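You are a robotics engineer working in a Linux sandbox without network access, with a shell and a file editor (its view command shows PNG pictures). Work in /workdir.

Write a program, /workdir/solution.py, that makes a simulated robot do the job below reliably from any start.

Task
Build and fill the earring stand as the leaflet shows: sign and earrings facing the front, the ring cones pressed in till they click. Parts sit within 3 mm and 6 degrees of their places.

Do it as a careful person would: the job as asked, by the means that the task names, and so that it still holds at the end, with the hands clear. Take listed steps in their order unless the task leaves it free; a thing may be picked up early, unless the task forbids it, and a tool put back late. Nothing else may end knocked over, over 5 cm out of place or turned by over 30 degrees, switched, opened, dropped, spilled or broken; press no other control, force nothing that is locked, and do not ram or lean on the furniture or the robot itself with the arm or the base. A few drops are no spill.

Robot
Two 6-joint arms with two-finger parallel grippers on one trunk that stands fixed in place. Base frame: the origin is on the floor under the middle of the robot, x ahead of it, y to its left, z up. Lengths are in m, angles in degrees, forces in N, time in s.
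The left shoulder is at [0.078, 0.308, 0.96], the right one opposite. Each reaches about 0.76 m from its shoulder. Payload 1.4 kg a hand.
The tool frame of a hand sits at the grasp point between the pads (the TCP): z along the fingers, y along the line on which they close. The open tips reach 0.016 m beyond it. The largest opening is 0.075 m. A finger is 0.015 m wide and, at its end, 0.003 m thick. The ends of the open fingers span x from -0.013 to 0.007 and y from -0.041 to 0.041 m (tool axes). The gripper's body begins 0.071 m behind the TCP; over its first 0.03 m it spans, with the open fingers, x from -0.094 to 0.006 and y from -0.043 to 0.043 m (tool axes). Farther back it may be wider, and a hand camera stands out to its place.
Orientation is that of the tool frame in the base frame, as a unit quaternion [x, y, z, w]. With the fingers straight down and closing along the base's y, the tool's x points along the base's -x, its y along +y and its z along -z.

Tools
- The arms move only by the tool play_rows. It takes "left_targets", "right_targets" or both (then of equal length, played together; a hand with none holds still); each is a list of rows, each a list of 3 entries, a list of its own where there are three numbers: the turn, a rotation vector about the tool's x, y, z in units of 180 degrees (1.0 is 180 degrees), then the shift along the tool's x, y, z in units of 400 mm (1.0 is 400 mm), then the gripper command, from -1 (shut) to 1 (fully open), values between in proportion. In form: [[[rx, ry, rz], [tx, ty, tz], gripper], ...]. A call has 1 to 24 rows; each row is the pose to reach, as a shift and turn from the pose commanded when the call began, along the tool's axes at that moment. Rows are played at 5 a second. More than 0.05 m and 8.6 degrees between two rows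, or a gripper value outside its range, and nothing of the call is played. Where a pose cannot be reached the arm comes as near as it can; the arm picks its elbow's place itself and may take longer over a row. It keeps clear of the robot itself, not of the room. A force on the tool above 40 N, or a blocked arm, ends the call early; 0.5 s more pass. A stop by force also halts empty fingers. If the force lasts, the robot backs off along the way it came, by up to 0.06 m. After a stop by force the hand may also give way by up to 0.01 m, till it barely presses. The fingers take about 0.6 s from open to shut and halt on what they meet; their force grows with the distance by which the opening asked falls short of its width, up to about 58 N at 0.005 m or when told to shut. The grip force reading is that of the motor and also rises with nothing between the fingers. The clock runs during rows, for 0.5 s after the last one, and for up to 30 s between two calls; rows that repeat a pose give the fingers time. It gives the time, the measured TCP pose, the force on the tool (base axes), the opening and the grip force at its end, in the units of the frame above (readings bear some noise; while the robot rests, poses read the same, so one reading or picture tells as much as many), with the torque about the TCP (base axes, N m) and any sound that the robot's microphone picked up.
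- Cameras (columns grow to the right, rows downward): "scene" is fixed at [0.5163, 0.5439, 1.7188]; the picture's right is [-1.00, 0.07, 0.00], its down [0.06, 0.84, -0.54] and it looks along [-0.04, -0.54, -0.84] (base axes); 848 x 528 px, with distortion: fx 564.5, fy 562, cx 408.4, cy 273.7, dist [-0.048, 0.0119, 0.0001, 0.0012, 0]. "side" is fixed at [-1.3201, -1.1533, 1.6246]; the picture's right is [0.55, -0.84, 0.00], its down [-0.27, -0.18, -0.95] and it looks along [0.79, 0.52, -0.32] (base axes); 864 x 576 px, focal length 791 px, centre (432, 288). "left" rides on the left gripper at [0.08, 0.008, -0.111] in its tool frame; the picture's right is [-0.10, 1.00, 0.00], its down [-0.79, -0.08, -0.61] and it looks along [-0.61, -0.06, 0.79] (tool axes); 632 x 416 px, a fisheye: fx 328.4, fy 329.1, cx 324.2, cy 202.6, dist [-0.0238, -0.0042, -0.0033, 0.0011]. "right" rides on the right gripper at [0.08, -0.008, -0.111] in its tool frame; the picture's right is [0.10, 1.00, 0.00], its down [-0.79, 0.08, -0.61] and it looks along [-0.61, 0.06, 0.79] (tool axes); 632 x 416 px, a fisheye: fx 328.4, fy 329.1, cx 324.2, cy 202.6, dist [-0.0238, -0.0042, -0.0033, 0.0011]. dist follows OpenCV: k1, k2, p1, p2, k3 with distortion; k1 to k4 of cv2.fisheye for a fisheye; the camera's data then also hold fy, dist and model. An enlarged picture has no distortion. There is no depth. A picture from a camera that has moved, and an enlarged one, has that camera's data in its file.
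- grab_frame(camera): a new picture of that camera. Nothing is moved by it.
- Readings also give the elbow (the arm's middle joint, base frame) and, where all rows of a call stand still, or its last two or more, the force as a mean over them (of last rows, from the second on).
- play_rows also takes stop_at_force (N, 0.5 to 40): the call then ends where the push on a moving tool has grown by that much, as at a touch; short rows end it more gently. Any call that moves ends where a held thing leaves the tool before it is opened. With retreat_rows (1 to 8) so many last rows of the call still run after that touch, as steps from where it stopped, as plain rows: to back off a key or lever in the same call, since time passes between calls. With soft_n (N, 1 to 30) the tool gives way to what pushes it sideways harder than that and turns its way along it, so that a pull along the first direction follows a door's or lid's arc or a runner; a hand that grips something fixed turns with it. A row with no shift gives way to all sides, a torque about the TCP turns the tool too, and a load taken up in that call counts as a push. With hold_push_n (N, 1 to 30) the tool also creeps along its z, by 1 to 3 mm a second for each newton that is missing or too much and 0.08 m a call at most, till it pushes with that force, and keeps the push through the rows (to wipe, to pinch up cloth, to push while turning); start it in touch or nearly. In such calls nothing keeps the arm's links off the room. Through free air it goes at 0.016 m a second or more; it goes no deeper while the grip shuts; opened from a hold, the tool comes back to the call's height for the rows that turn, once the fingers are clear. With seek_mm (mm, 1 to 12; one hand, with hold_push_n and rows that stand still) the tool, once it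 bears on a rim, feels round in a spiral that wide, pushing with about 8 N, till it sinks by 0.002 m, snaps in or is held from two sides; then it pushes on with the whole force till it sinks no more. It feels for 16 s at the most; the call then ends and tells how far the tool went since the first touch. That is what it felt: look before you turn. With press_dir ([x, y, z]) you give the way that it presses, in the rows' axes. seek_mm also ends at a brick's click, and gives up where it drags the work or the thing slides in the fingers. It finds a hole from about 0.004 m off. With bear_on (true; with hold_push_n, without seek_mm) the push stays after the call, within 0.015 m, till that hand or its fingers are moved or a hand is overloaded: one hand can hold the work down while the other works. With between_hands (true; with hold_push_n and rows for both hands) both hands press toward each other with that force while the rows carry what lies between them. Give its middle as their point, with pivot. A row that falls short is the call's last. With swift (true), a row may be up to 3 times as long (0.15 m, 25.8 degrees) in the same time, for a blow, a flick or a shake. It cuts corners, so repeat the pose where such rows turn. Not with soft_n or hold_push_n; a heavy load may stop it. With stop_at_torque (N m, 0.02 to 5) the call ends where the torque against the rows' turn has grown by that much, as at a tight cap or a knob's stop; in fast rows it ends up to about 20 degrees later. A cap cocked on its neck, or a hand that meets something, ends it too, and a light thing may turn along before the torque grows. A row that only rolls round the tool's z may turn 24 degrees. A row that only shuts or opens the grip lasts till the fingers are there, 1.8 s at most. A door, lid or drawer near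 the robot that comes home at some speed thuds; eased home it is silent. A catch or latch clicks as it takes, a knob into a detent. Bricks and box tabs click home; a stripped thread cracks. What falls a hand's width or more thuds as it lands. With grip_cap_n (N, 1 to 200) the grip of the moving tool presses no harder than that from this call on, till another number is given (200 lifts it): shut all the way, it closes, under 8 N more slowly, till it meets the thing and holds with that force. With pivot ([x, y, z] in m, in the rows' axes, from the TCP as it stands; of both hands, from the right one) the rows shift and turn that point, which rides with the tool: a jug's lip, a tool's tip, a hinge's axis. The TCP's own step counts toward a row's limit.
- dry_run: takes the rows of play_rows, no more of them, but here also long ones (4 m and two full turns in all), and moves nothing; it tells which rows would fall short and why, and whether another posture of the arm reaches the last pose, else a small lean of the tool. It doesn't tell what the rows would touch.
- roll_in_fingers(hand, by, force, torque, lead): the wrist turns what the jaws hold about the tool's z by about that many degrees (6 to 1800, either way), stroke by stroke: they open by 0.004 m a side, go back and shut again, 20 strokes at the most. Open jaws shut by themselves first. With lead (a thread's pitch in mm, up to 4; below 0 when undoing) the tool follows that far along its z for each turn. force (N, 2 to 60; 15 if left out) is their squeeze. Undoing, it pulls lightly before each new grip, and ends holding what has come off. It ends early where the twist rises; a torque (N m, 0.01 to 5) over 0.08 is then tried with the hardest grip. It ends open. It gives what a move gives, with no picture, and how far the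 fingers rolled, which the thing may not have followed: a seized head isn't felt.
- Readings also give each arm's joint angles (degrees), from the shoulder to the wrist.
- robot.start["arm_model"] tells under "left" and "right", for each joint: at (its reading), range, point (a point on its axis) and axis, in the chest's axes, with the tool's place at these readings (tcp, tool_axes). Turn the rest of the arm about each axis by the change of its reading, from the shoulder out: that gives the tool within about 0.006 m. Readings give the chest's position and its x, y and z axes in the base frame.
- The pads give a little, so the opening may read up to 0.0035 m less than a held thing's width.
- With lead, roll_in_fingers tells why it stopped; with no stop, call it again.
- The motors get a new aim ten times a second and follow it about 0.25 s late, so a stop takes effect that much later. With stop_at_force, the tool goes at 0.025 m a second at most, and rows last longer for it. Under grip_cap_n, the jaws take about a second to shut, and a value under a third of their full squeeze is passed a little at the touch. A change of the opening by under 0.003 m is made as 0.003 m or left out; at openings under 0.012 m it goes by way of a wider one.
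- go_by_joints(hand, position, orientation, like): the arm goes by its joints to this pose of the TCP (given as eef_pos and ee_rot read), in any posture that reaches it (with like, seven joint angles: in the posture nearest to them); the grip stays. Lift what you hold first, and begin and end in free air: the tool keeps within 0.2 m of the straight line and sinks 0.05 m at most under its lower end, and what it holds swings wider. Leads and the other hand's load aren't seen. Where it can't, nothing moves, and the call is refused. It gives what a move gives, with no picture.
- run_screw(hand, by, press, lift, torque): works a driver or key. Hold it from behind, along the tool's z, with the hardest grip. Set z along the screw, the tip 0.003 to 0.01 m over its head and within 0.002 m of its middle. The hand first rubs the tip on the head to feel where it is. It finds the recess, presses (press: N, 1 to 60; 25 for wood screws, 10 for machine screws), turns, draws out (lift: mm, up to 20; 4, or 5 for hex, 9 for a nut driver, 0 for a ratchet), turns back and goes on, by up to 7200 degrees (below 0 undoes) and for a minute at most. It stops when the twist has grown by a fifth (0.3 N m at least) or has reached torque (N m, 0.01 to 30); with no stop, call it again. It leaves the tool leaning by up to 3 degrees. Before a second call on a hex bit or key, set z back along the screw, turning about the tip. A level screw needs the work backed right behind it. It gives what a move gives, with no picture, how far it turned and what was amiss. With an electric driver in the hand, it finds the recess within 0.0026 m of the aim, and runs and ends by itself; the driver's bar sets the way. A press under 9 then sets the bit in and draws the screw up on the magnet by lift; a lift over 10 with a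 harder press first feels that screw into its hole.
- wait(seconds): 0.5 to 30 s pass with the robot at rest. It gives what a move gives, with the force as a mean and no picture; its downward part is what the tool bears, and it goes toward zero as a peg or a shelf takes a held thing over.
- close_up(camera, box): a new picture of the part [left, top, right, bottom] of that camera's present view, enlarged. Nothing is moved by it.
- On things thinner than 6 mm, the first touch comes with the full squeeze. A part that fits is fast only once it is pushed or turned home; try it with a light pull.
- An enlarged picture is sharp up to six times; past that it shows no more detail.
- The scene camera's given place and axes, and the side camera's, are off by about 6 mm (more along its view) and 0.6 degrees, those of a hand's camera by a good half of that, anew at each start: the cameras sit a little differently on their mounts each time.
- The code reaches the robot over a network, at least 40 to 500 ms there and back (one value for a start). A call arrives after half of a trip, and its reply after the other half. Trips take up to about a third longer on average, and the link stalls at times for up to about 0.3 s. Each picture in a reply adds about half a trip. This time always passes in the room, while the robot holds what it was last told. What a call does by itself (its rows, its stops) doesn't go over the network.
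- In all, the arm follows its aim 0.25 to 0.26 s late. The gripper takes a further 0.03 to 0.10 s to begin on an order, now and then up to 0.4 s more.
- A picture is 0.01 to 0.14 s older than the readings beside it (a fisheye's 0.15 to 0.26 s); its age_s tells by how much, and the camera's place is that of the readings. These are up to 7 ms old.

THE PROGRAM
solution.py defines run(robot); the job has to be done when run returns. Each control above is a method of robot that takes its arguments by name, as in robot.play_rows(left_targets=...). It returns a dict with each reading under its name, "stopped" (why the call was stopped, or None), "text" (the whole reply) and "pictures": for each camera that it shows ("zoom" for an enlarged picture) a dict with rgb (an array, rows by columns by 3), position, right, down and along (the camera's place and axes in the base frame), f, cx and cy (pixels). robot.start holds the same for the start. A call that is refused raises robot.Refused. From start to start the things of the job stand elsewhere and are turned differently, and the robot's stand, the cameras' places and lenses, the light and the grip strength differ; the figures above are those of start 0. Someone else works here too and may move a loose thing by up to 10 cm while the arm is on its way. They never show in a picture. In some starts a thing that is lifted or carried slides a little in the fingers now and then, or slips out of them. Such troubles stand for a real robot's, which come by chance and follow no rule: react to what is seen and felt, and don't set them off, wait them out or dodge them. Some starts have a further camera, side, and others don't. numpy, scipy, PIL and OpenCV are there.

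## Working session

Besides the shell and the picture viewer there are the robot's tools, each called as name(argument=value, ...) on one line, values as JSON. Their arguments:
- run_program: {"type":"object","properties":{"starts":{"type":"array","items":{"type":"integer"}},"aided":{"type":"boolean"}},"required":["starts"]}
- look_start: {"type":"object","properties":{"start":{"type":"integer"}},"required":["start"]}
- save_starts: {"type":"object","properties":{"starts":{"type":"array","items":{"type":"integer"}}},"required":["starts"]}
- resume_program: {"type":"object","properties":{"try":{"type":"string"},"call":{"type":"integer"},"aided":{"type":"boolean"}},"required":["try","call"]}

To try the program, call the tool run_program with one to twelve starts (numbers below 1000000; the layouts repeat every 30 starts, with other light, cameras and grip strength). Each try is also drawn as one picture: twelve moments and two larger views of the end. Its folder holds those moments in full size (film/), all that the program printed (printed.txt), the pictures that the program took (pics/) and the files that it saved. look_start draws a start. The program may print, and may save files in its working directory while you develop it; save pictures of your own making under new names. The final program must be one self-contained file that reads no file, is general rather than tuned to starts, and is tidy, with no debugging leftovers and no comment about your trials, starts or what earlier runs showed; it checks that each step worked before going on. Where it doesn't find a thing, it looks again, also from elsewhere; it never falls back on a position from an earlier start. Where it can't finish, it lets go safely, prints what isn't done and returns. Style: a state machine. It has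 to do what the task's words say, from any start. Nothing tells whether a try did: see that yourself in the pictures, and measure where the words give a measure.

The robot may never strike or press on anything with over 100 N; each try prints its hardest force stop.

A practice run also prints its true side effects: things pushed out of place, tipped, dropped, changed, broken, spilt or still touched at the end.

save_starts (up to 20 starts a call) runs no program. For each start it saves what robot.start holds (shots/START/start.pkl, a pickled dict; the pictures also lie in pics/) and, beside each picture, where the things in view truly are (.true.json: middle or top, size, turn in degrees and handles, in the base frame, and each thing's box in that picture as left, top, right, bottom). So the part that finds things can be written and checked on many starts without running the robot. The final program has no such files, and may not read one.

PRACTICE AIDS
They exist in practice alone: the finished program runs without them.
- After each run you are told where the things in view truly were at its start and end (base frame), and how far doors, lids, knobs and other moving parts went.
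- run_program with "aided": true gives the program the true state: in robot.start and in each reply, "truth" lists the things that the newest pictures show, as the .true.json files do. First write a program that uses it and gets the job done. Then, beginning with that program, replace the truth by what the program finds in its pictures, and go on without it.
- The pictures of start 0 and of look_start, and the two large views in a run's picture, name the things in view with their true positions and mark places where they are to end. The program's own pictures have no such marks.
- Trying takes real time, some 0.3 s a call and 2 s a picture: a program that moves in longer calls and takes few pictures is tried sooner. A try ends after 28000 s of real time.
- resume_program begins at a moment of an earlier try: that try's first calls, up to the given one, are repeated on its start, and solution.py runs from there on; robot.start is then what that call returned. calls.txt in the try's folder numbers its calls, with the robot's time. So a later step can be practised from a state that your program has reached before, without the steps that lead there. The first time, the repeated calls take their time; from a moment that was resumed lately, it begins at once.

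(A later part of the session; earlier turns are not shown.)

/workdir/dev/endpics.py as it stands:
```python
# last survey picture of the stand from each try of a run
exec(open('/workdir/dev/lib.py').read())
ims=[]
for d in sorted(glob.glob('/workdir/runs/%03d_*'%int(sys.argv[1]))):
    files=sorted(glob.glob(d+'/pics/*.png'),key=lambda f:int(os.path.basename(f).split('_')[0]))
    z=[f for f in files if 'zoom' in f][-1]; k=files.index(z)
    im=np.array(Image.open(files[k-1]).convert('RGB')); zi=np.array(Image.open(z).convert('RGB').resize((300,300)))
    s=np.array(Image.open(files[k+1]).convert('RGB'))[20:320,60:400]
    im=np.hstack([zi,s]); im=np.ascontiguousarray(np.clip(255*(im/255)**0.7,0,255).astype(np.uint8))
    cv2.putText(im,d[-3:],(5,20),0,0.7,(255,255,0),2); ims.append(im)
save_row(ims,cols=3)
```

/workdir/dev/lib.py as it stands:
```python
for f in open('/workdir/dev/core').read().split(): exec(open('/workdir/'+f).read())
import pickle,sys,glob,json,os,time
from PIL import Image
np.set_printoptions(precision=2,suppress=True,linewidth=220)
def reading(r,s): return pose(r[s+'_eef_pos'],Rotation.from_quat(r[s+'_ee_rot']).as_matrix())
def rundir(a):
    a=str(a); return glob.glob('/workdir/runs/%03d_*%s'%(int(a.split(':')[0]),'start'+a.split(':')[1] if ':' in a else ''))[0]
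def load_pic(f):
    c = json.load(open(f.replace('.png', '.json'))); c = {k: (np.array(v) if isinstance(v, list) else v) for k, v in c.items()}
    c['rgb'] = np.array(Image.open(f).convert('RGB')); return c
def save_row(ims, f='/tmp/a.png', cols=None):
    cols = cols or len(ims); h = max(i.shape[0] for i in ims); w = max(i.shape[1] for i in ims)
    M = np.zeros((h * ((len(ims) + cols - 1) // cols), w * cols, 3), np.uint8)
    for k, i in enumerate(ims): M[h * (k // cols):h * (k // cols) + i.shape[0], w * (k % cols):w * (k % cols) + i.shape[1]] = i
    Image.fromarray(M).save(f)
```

run_program(starts=[359,330,331,332,333,334,335,336,337,338])

```text
start 359: the program ran to its end; ended at 1551 s after 866 calls; force stops 0; side effects: none; picture: runs/047_start359/film.png
truly, at the start (base frame, m): stepped cheek middle [0.538, 0.19, 0.843], turned -90.0 degrees; stepped cheek middle [0.538, 0.245, 0.843], turned -90.0 degrees; slotted card rail middle [0.37, 0.265, 0.763], turned -90.0 degrees; slotted card rail middle [0.375, 0.0, 0.763], turned -90.0 degrees; slotted card rail middle [0.433, -0.425, 0.748], turned 4.0 degrees; earring sign middle [0.525, 0.355, 0.777], turned 0.0 degrees; red earring card middle [0.472, -0.339, 0.783], turned -90.0 degrees; blue earring card middle [0.472, -0.267, 0.783], turned -90.0 degrees; green earring card middle [0.472, -0.195, 0.783], turned -90.0 degrees; green earring card middle [0.527, -0.195, 0.783], turned -90.0 degrees; red earring card middle [0.527, -0.339, 0.783], turned -90.0 degrees; blue earring card middle [0.527, -0.267, 0.783], turned -90.0 degrees; blue earring card middle [0.582, -0.267, 0.783], turned -90.0 degrees; green earring card middle [0.582, -0.195, 0.783], turned -90.0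 degrees; red earring card middle [0.582, -0.339, 0.783], turned -90.0 degrees; ring cone middle [0.505, 0.3, 0.787], turned -90.0 degrees
truly, at the end (base frame, m): stepped cheek middle [0.439, -0.083, 0.847], turned -89.0 degrees; stepped cheek middle [0.438, 0.113, 0.847], turned -89.0 degrees; slotted card rail middle [0.424, 0.015, 0.822], turned -90.0 degrees; slotted card rail middle [0.462, 0.015, 0.85], turned -90.0 degrees; slotted card rail middle [0.386, 0.014, 0.794], turned 90.0 degrees; earring sign middle [0.494, 0.016, 0.928], turned -90.0 degrees; red earring card middle [0.458, -0.047, 0.878], turned -90.0 degrees; blue earring card middle [0.457, 0.077, 0.878], turned -90.0 degrees; green earring card middle [0.458, 0.015, 0.878], turned -90.0 degrees; green earring card middle [0.419, 0.076, 0.85], turned -90.0 degrees; red earring card middle [0.421, 0.014, 0.85], turned -90.0 degrees; blue earring card middle [0.421, -0.048, 0.85], turned -90.0 degrees; blue earring card middle [0.385, 0.014, 0.822], turned -90.0 degrees; green earring card middle [0.383, -0.048, 0.822], turned -90.0 degrees; red earring card middle [0.381, 0.076, 0.822], turned -90.0 degrees; ring cone middle [0.346, -0.07, 0.792], turned -89.0 degrees
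hand_over: the rail has slid in the other hand
The earring stand is built and filled.

start 330: the program ran to its end; ended at 1873 s after 887 calls; force stops 0; side effects: none; picture: runs/047_start330/film.png
truly, at the start (base frame, m): stepped cheek middle [0.538, 0.14, 0.843], turned -90.0 degrees; stepped cheek middle [0.538, 0.195, 0.843], turned -90.0 degrees; slotted card rail middle [0.37, 0.215, 0.763], turned -90.0 degrees; slotted card rail middle [0.375, -0.05, 0.763], turned -90.0 degrees; slotted card rail middle [0.385, -0.315, 0.763], turned -90.0 degrees; earring sign middle [0.525, 0.305, 0.777], turned 0.0 degrees; red earring card middle [0.472, -0.389, 0.783], turned -90.0 degrees; blue earring card middle [0.472, -0.317, 0.783], turned -90.0 degrees; green earring card middle [0.472, -0.245, 0.783], turned -90.0 degrees; green earring card middle [0.527, -0.245, 0.783], turned -90.0 degrees; red earring card middle [0.527, -0.389, 0.783], turned -90.0 degrees; blue earring card middle [0.527, -0.317, 0.783], turned -90.0 degrees; blue earring card middle [0.582, -0.317, 0.783], turned -90.0 degrees; green earring card middle [0.582, -0.245, 0.783], turned -90.0 degrees; red earring card middle [0.582, -0.389, 0.783], turned -90.0 degrees; ring cone middle [0.505, 0.25, 0.787], turned -90.0 degrees
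truly, at the end (base frame, m): stepped cheek middle [0.446, -0.115, 0.847], turned -90.0 degrees; stepped cheek middle [0.445, 0.081, 0.847], turned -90.0 degrees; slotted card rail middle [0.393, -0.018, 0.794], turned -90.0 degrees; slotted card rail middle [0.469, -0.017, 0.85], turned -90.0 degrees; slotted card rail middle [0.431, -0.017, 0.822], turned -90.0 degrees; earring sign middle [0.502, -0.017, 0.928], turned -90.0 degrees; red earring card middle [0.465, -0.079, 0.878], turned -90.0 degrees; blue earring card middle [0.465, 0.044, 0.878], turned -90.0 degrees; green earring card middle [0.465, -0.018, 0.878], turned -90.0 degrees; green earring card middle [0.427, 0.045, 0.85], turned -90.0 degrees; red earring card middle [0.427, -0.018, 0.85], turned -90.0 degrees; blue earring card middle [0.427, -0.079, 0.85], turned -90.0 degrees; blue earring card middle [0.389, -0.018, 0.822], turned -90.0 degrees; green earring card middle [0.389, -0.08, 0.822], turned -90.0 degrees; red earring card middle [0.389, 0.044, 0.822], turned -90.0 degrees; ring cone middle [0.353, -0.103, 0.792], turned -89.0 degrees
The earring stand is built and filled.

start 331: the program ran to its end; ended at 1456 s after 893 calls; force stops 0; side effects: none; picture: runs/047_start331/film.png
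truly, at the start (base frame, m): stepped cheek middle [0.538, 0.19, 0.843], turned -90.0 degrees; stepped cheek middle [0.538, 0.245, 0.843], turned -90.0 degrees; slotted card rail middle [0.328, 0.007, 0.763], turned -90.0 degrees; slotted card rail middle [0.375, 0.0, 0.763], turned -90.0 degrees; slotted card rail middle [0.385, -0.265, 0.763], turned -90.0 degrees; earring sign middle [0.525, 0.355, 0.777], turned 0.0 degrees; red earring card middle [0.472, -0.339, 0.783], turned -90.0 degrees; blue earring card middle [0.472, -0.267, 0.783], turned -90.0 degrees; green earring card middle [0.472, -0.195, 0.783], turned -90.0 degrees; green earring card middle [0.527, -0.195, 0.783], turned -90.0 degrees; red earring card middle [0.527, -0.339, 0.783], turned -90.0 degrees; blue earring card middle [0.527, -0.267, 0.783], turned -90.0 degrees; blue earring card middle [0.582, -0.267, 0.783], turned -90.0 degrees; green earring card middle [0.582, -0.195, 0.783], turned -90.0 degrees; red earring card middle [0.582, -0.339, 0.783], turned -90.0 degrees; ring cone middle [0.505, 0.3, 0.787], turned -90.0 degrees
truly, at the end (base frame, m): stepped cheek middle [0.441, -0.088, 0.847], turned -90.0 degrees; stepped cheek middle [0.44, 0.108, 0.847], turned -90.0 degrees; slotted card rail middle [0.388, 0.009, 0.794], turned -90.0 degrees; slotted card rail middle [0.464, 0.01, 0.85], turned -90.0 degrees; slotted card rail middle [0.426, 0.009, 0.822], turned -90.0 degrees; earring sign middle [0.497, 0.01, 0.928], turned -90.0 degrees; red earring card middle [0.461, -0.053, 0.878], turned -90.0 degrees; blue earring card middle [0.46, 0.071, 0.878], turned -90.0 degrees; green earring card middle [0.46, 0.009, 0.878], turned -90.0 degrees; green earring card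 middle [0.422, 0.071, 0.85], turned -90.0 degrees; red earring card middle [0.422, 0.009, 0.85], turned -90.0 degrees; blue earring card middle [0.423, -0.053, 0.85], turned -90.0 degrees; blue earring card middle [0.384, 0.009, 0.822], turned -90.0 degrees; green earring card middle [0.385, -0.053, 0.822], turned -90.0 degrees; red earring card middle [0.384, 0.071, 0.822], turned -90.0 degrees; ring cone middle [0.348, -0.076, 0.792], turned -89.0 degrees
fetch: the rail lies otherwise than it did
The earring stand is built and filled.

start 332: the program ran to its end; ended at 1540 s after 844 calls; force stops 0; side effects: none; picture: runs/047_start332/film.png
truly, at the start (base frame, m): stepped cheek middle [0.538, 0.29, 0.843], turned -90.0 degrees; stepped cheek middle [0.538, 0.345, 0.843], turned -90.0 degrees; slotted card rail middle [0.37, 0.365, 0.763], turned -90.0 degrees; slotted card rail middle [0.348, 0.118, 0.763], turned 105.0 degrees; slotted card rail middle [0.381, -0.235, 0.763], turned -102.0 degrees; earring sign middle [0.525, 0.455, 0.777], turned 0.0 degrees; red earring card middle [0.472, -0.239, 0.783], turned -90.0 degrees; blue earring card middle [0.472, -0.167, 0.783], turned -90.0 degrees; green earring card middle [0.472, -0.095, 0.783], turned -90.0 degrees; green earring card middle [0.527, -0.095, 0.783], turned -90.0 degrees; red earring card middle [0.527, -0.239, 0.783], turned -90.0 degrees; blue earring card middle [0.527, -0.167, 0.783], turned -90.0 degrees; blue earring card middle [0.582, -0.167, 0.783], turned -90.0 degrees; green earring card middle [0.582, -0.095, 0.783], turned -90.0 degrees; red earring card middle [0.582, -0.239, 0.783], turned -90.0 degrees; ring cone middle [0.505, 0.4, 0.787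], turned -90.0 degrees
truly, at the end (base frame, m): stepped cheek middle [0.441, -0.01, 0.847], turned -90.0 degrees; stepped cheek middle [0.441, 0.186, 0.847], turned -90.0 degrees; slotted card rail middle [0.426, 0.089, 0.822], turned -90.0 degrees; slotted card rail middle [0.464, 0.088, 0.85], turned 90.0 degrees; slotted card rail middle [0.388, 0.088, 0.794], turned -90.0 degrees; earring sign middle [0.497, 0.089, 0.928], turned -90.0 degrees; red earring card middle [0.461, 0.026, 0.878], turned -90.0 degrees; blue earring card middle [0.46, 0.15, 0.878], turned -90.0 degrees; green earring card middle [0.461, 0.088, 0.878], turned -90.0 degrees; green earring card middle [0.422, 0.151, 0.85], turned -90.0 degrees; red earring card middle [0.422, 0.089, 0.85], turned -90.0 degrees; blue earring card middle [0.423, 0.026, 0.85], turned -90.0 degrees; blue earring card middle [0.384, 0.088, 0.822], turned -90.0 degrees; green earring card middle [0.384, 0.025, 0.822], turned -90.0 degrees; red earring card middle [0.384, 0.15, 0.822], turned -90.0 degrees; ring cone middle [0.348, 0.003, 0.792], turned -90.0 degrees
The earring stand is built and filled.

start 333: the program ran to its end; ended at 1709 s after 930 calls; force stops 0; side effects: none; picture: runs/047_start333/film.png
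truly, at the start (base frame, m): stepped cheek middle [0.538, 0.24, 0.843], turned -90.0 degrees; stepped cheek middle [0.538, 0.295, 0.843], turned -90.0 degrees; slotted card rail middle [0.37, 0.315, 0.763], turned -90.0 degrees; slotted card rail middle [0.375, 0.05, 0.763], turned -90.0 degrees; slotted card rail middle [0.407, -0.276, 0.763], turned 107.0 degrees; earring sign middle [0.525, 0.405, 0.777], turned 0.0 degrees; red earring card middle [0.472, -0.289, 0.783], turned -90.0 degrees; blue earring card middle [0.472, -0.217, 0.783], turned -90.0 degrees; green earring card middle [0.472, -0.145, 0.783], turned -90.0 degrees; green earring card middle [0.527, -0.145, 0.783], turned -90.0 degrees; red earring card middle [0.527, -0.289, 0.783], turned -90.0 degrees; blue earring card middle [0.527, -0.217, 0.783], turned -90.0 degrees; blue earring card middle [0.582, -0.217, 0.783], turned -90.0 degrees; green earring card middle [0.582, -0.145, 0.783], turned -90.0 degrees; red earring card middle [0.582, -0.289, 0.783], turned -90.0 degrees; ring cone middle [0.505, 0.35, 0.787], turned -90.0 degrees
truly, at the end (base frame, m): stepped cheek middle [0.445, -0.059, 0.847], turned -90.0 degrees; stepped cheek middle [0.444, 0.137, 0.847], turned -90.0 degrees; slotted card rail middle [0.43, 0.039, 0.822], turned -90.0 degrees; slotted card rail middle [0.468, 0.04, 0.85], turned -90.0 degrees; slotted card rail middle [0.392, 0.038, 0.794], turned 90.0 degrees; earring sign middle [0.501, 0.04, 0.928], turned -90.0 degrees; red earring card middle [0.464, -0.022, 0.878], turned -90.0 degrees; blue earring card middle [0.464, 0.102, 0.878], turned -90.0 degrees; green earring card middle [0.464, 0.039, 0.878], turned -90.0 degrees; green earring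 card middle [0.426, 0.101, 0.85], turned -90.0 degrees; red earring card middle [0.426, 0.039, 0.85], turned -90.0 degrees; blue earring card middle [0.427, -0.023, 0.85], turned -90.0 degrees; blue earring card middle [0.388, 0.038, 0.822], turned -90.0 degrees; green earring card middle [0.389, -0.024, 0.822], turned -90.0 degrees; red earring card middle [0.388, 0.1, 0.822], turned -90.0 degrees; ring cone middle [0.352, -0.047, 0.792], turned -89.0 degrees
fit_in: the left hand does not get to its place
The earring stand is built and filled.

start 334: the program ran to its end; ended at 1245 s after 764 calls; force stops 0; side effects: none; picture: runs/047_start334/film.png
truly, at the start (base frame, m): stepped cheek middle [0.438, 0.14, 0.843], turned -90.0 degrees; stepped cheek middle [0.438, 0.195, 0.843], turned -90.0 degrees; slotted card rail middle [0.225, 0.243, 0.763], turned 74.0 degrees; slotted card rail middle [0.275, -0.05, 0.763], turned -90.0 degrees; slotted card rail middle [0.279, -0.337, 0.763], turned 85.0 degrees; earring sign middle [0.425, 0.305, 0.777], turned 0.0 degrees; red earring card middle [0.372, -0.389, 0.783], turned -90.0 degrees; blue earring card middle [0.372, -0.317, 0.783], turned -90.0 degrees; green earring card middle [0.372, -0.245, 0.783], turned -90.0 degrees; green earring card middle [0.427, -0.245, 0.783], turned -90.0 degrees; red earring card middle [0.427, -0.389, 0.783], turned -90.0 degrees; blue earring card middle [0.427, -0.317, 0.783], turned -90.0 degrees; blue earring card middle [0.482, -0.317, 0.783], turned -90.0 degrees; green earring card middle [0.482, -0.245, 0.783], turned -90.0 degrees; red earring card middle [0.482, -0.389, 0.783], turned -90.0 degrees; ring cone middle [0.405,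 0.25, 0.787], turned -90.0 degrees
truly, at the end (base frame, m): stepped cheek middle [0.448, -0.147, 0.847], turned -90.0 degrees; stepped cheek middle [0.449, 0.049, 0.847], turned -90.0 degrees; slotted card rail middle [0.396, -0.049, 0.794], turned 90.0 degrees; slotted card rail middle [0.471, -0.049, 0.85], turned -90.0 degrees; slotted card rail middle [0.434, -0.049, 0.822], turned -90.0 degrees; earring sign middle [0.504, -0.049, 0.928], turned -90.0 degrees; red earring card middle [0.467, -0.112, 0.878], turned -90.0 degrees; blue earring card middle [0.468, 0.012, 0.878], turned -90.0 degrees; green earring card middle [0.467, -0.05, 0.878], turned -90.0 degrees; green earring card middle [0.43, 0.012, 0.85], turned -90.0 degrees; red earring card middle [0.43, -0.049, 0.85], turned -90.0 degrees; blue earring card middle [0.429, -0.112, 0.85], turned -90.0 degrees; blue earring card middle [0.392, -0.05, 0.822], turned -90.0 degrees; green earring card middle [0.392, -0.112, 0.822], turned -90.0 degrees; red earring card middle [0.392, 0.012, 0.822], turned -90.0 degrees; ring cone middle [0.355, -0.134, 0.792], turned -89.0 degrees
fetch: the card has slid in the fingers
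The earring stand is built and filled.

start 335: the program ran to its end; ended at 1445 s after 886 calls; force stops 0; side effects: none; picture: runs/047_start335/film.png
truly, at the start (base frame, m): stepped cheek middle [0.538, 0.09, 0.843], turned -90.0 degrees; stepped cheek middle [0.538, 0.145, 0.843], turned -90.0 degrees; slotted card rail middle [0.37, 0.165, 0.763], turned -90.0 degrees; slotted card rail middle [0.375, -0.1, 0.763], turned -90.0 degrees; slotted card rail middle [0.385, -0.365, 0.763], turned -90.0 degrees; earring sign middle [0.525, 0.255, 0.777], turned 0.0 degrees; red earring card middle [0.472, -0.439, 0.783], turned -90.0 degrees; blue earring card middle [0.472, -0.367, 0.783], turned -90.0 degrees; green earring card middle [0.472, -0.295, 0.783], turned -90.0 degrees; green earring card middle [0.527, -0.295, 0.783], turned -90.0 degrees; red earring card middle [0.527, -0.439, 0.783], turned -90.0 degrees; blue earring card middle [0.527, -0.367, 0.783], turned -90.0 degrees; blue earring card middle [0.582, -0.367, 0.783], turned -90.0 degrees; green earring card middle [0.582, -0.295, 0.783], turned -90.0 degrees; red earring card middle [0.582, -0.439, 0.783], turned -90.0 degrees; ring cone middle [0.505, 0.2, 0.787], turned -90.0 degrees
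truly, at the end (base frame, m): stepped cheek middle [0.442, -0.169, 0.847], turned -90.0 degrees; stepped cheek middle [0.444, 0.027, 0.847], turned -90.0 degrees; slotted card rail middle [0.39, -0.071, 0.794], turned -90.0 degrees; slotted card rail middle [0.466, -0.071, 0.85], turned -91.0 degrees; slotted card rail middle [0.428, -0.071, 0.822], turned -90.0 degrees; earring sign middle [0.499, -0.071, 0.928], turned -90.0 degrees; red earring card middle [0.461, -0.133, 0.878], turned -91.0 degrees; blue earring card middle [0.463, -0.009, 0.878], turned -91.0 degrees; green earring card middle [0.462, -0.071, 0.878], turned -91.0 degrees; green earring card middle [0.425, -0.01, 0.85], turned -90.0 degrees; red earring card middle [0.424, -0.072, 0.85], turned -90.0 degrees; blue earring card middle [0.424, -0.133, 0.85], turned -90.0 degrees; blue earring card middle [0.386, -0.071, 0.822], turned -90.0 degrees; green earring card middle [0.386, -0.133, 0.822], turned -90.0 degrees; red earring card middle [0.387, -0.01, 0.822], turned -90.0 degrees; ring cone middle [0.349, -0.155, 0.792], turned -91.0 degrees
fetch: the card has slid in the fingers
The earring stand is built and filled.

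start 336: the program ran to its end; ended at 1642 s after 920 calls; force stops 0; side effects: none; picture: runs/047_start336/film.png
truly, at the start (base frame, m): stepped cheek middle [0.538, 0.29, 0.843], turned -90.0 degrees; stepped cheek middle [0.538, 0.345, 0.843], turned -90.0 degrees; slotted card rail middle [0.328, 0.362, 0.763], turned 84.0 degrees; slotted card rail middle [0.375, 0.1, 0.763], turned -90.0 degrees; slotted card rail middle [0.398, -0.217, 0.763], turned 69.0 degrees; earring sign middle [0.525, 0.455, 0.777], turned 0.0 degrees; red earring card middle [0.472, -0.239, 0.783], turned -90.0 degrees; blue earring card middle [0.472, -0.167, 0.783], turned -90.0 degrees; green earring card middle [0.472, -0.095, 0.783], turned -90.0 degrees; green earring card middle [0.527, -0.095, 0.783], turned -90.0 degrees; red earring card middle [0.527, -0.239, 0.783], turned -90.0 degrees; blue earring card middle [0.527, -0.167, 0.783], turned -90.0 degrees; blue earring card middle [0.582, -0.167, 0.783], turned -90.0 degrees; green earring card middle [0.582, -0.095, 0.783], turned -90.0 degrees; red earring card middle [0.582, -0.239, 0.783], turned -90.0 degrees; ring cone middle [0.505, 0.4, 0.787], turned -90.0 degrees
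truly, at the end (base frame, m): stepped cheek middle [0.44, -0.01, 0.847], turned -90.0 degrees; stepped cheek middle [0.443, 0.186, 0.847], turned -90.0 degrees; slotted card rail middle [0.389, 0.088, 0.794], turned -91.0 degrees; slotted card rail middle [0.465, 0.088, 0.85], turned -91.0 degrees; slotted card rail middle [0.427, 0.088, 0.822], turned 89.0 degrees; earring sign middle [0.498, 0.088, 0.928], turned -91.0 degrees; red earring card middle [0.46, 0.027, 0.878], turned -91.0 degrees; blue earring card middle [0.462, 0.151, 0.878], turned -91.0 degrees; green earring card middle [0.461, 0.089, 0.878], turned -91.0 degrees; green earring card middle [0.424, 0.151, 0.85], turned -91.0 degrees; red earring card middle [0.423, 0.089, 0.85], turned -91.0 degrees; blue earring card middle [0.422, 0.026, 0.85], turned -91.0 degrees; blue earring card middle [0.388, 0.088, 0.822], turned -91.0 degrees; green earring card middle [0.385, 0.026, 0.822], turned -91.0 degrees; red earring card middle [0.386, 0.15, 0.822], turned -91.0 degrees; ring cone middle [0.347, 0.004, 0.792], turned -91.0 degrees
fetch: the rail has slid in the fingers
park: the left arm fell short: stopped in row 7 (left hand): the held thing left the tool; the commanded pose is now the measured one
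The earring stand is built and filled.

start 337: the program ran to its end; ended at 1814 s after 882 calls; force stops 0; side effects: none; picture: runs/047_start337/film.png
truly, at the start (base frame, m): stepped cheek middle [0.538, 0.09, 0.843], turned -90.0 degrees; stepped cheek middle [0.538, 0.145, 0.843], turned -90.0 degrees; slotted card rail middle [0.542, 0.294, 0.763], turned 1.0 degrees; slotted card rail middle [0.375, -0.1, 0.763], turned -90.0 degrees; slotted card rail middle [0.414, -0.424, 0.763], turned 78.0 degrees; earring sign middle [0.525, 0.255, 0.777], turned 0.0 degrees; red earring card middle [0.472, -0.439, 0.783], turned -90.0 degrees; blue earring card middle [0.472, -0.367, 0.783], turned -90.0 degrees; green earring card middle [0.472, -0.295, 0.783], turned -90.0 degrees; green earring card middle [0.527, -0.295, 0.783], turned -90.0 degrees; red earring card middle [0.527, -0.439, 0.783], turned -90.0 degrees; blue earring card middle [0.527, -0.367, 0.783], turned -90.0 degrees; blue earring card middle [0.582, -0.367, 0.783], turned -90.0 degrees; green earring card middle [0.582, -0.295, 0.783], turned -90.0 degrees; red earring card middle [0.582, -0.439, 0.783], turned -90.0 degrees; ring cone middle [0.505, 0.2, 0.787], turned -90.0 degrees
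truly, at the end (base frame, m): stepped cheek middle [0.446, -0.167, 0.847], turned -89.0 degrees; stepped cheek middle [0.444, 0.029, 0.847], turned -89.0 degrees; slotted card rail middle [0.392, -0.07, 0.794], turned -89.0 degrees; slotted card rail middle [0.468, -0.069, 0.85], turned 91.0 degrees; slotted card rail middle [0.43, -0.069, 0.822], turned -89.0 degrees; earring sign middle [0.501, -0.068, 0.928], turned -89.0 degrees; red earring card middle [0.465, -0.131, 0.878], turned -89.0 degrees; blue earring card middle [0.464, -0.008, 0.878], turned -89.0 degrees; green earring card middle [0.465, -0.07, 0.878], turned -89.0 degrees; green earring card middle [0.426, -0.008, 0.85], turned -89.0 degrees; red earring card middle [0.427, -0.07, 0.85], turned -89.0 degrees; blue earring card middle [0.427, -0.132, 0.85], turned -89.0 degrees; blue earring card middle [0.389, -0.071, 0.822], turned -89.0 degrees; green earring card middle [0.389, -0.133, 0.822], turned -89.0 degrees; red earring card middle [0.388, -0.009, 0.822], turned -89.0 degrees; ring cone middle [0.353, -0.155, 0.792], turned -90.0 degrees
fetch: the rail is not where it was
The earring stand is built and filled.

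start 338: the program ran to its end; ended at 1479 s after 880 calls; force stops 0; side effects: none; picture: runs/047_start338/film.png
truly, at the start (base frame, m): stepped cheek middle [0.538, 0.19, 0.843], turned -90.0 degrees; stepped cheek middle [0.538, 0.245, 0.843], turned -90.0 degrees; slotted card rail middle [0.37, 0.265, 0.763], turned -90.0 degrees; slotted card rail middle [0.375, 0.0, 0.763], turned -90.0 degrees; slotted card rail middle [0.397, -0.282, 0.763], turned -79.0 degrees; earring sign middle [0.525, 0.355, 0.777], turned 0.0 degrees; red earring card middle [0.472, -0.339, 0.783], turned -90.0 degrees; blue earring card middle [0.472, -0.267, 0.783], turned -90.0 degrees; green earring card middle [0.472, -0.195, 0.783], turned -90.0 degrees; green earring card middle [0.527, -0.195, 0.783], turned -90.0 degrees; red earring card middle [0.527, -0.339, 0.783], turned -90.0 degrees; blue earring card middle [0.527, -0.267, 0.783], turned -90.0 degrees; blue earring card middle [0.582, -0.267, 0.783], turned -90.0 degrees; green earring card middle [0.582, -0.195, 0.783], turned -90.0 degrees; red earring card middle [0.582, -0.339, 0.783], turned -90.0 degrees; ring cone middle [0.505, 0.3, 0.787], turned -90.0 degrees
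truly, at the end (base frame, m): stepped cheek middle [0.44, -0.079, 0.847], turned -89.0 degrees; stepped cheek middle [0.439, 0.117, 0.847], turned -89.0 degrees; slotted card rail middle [0.387, 0.018, 0.794], turned -90.0 degrees; slotted card rail middle [0.463, 0.019, 0.85], turned -90.0 degrees; slotted card rail middle [0.425, 0.019, 0.822], turned -90.0 degrees; earring sign middle [0.495, 0.02, 0.928], turned -89.0 degrees; red earring card middle [0.46, -0.043, 0.878], turned -90.0 degrees; blue earring card middle [0.459, 0.081, 0.878], turned -90.0 degrees; green earring card middle [0.459, 0.02, 0.878], turned -90.0 degrees; green earring card middle [0.421, 0.08, 0.85], turned -90.0 degrees; red earring card middle [0.422, 0.018, 0.85], turned -90.0 degrees; blue earring card middle [0.422, -0.043, 0.85], turned -90.0 degrees; blue earring card middle [0.384, 0.018, 0.822], turned -90.0 degrees; green earring card middle [0.385, -0.044, 0.822], turned -90.0 degrees; red earring card middle [0.383, 0.08, 0.822], turned -90.0 degrees; ring cone middle [0.347, -0.067, 0.792], turned -89.0 degrees
fetch: the rail is not where it was
The earring stand is built and filled.
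```

```bash
cd /workdir && python3 dev/endpics.py 47 && cmp solution.py old/final_047.py && echo same && wc -l solution.py
```

```text
same
2121 solution.py
```

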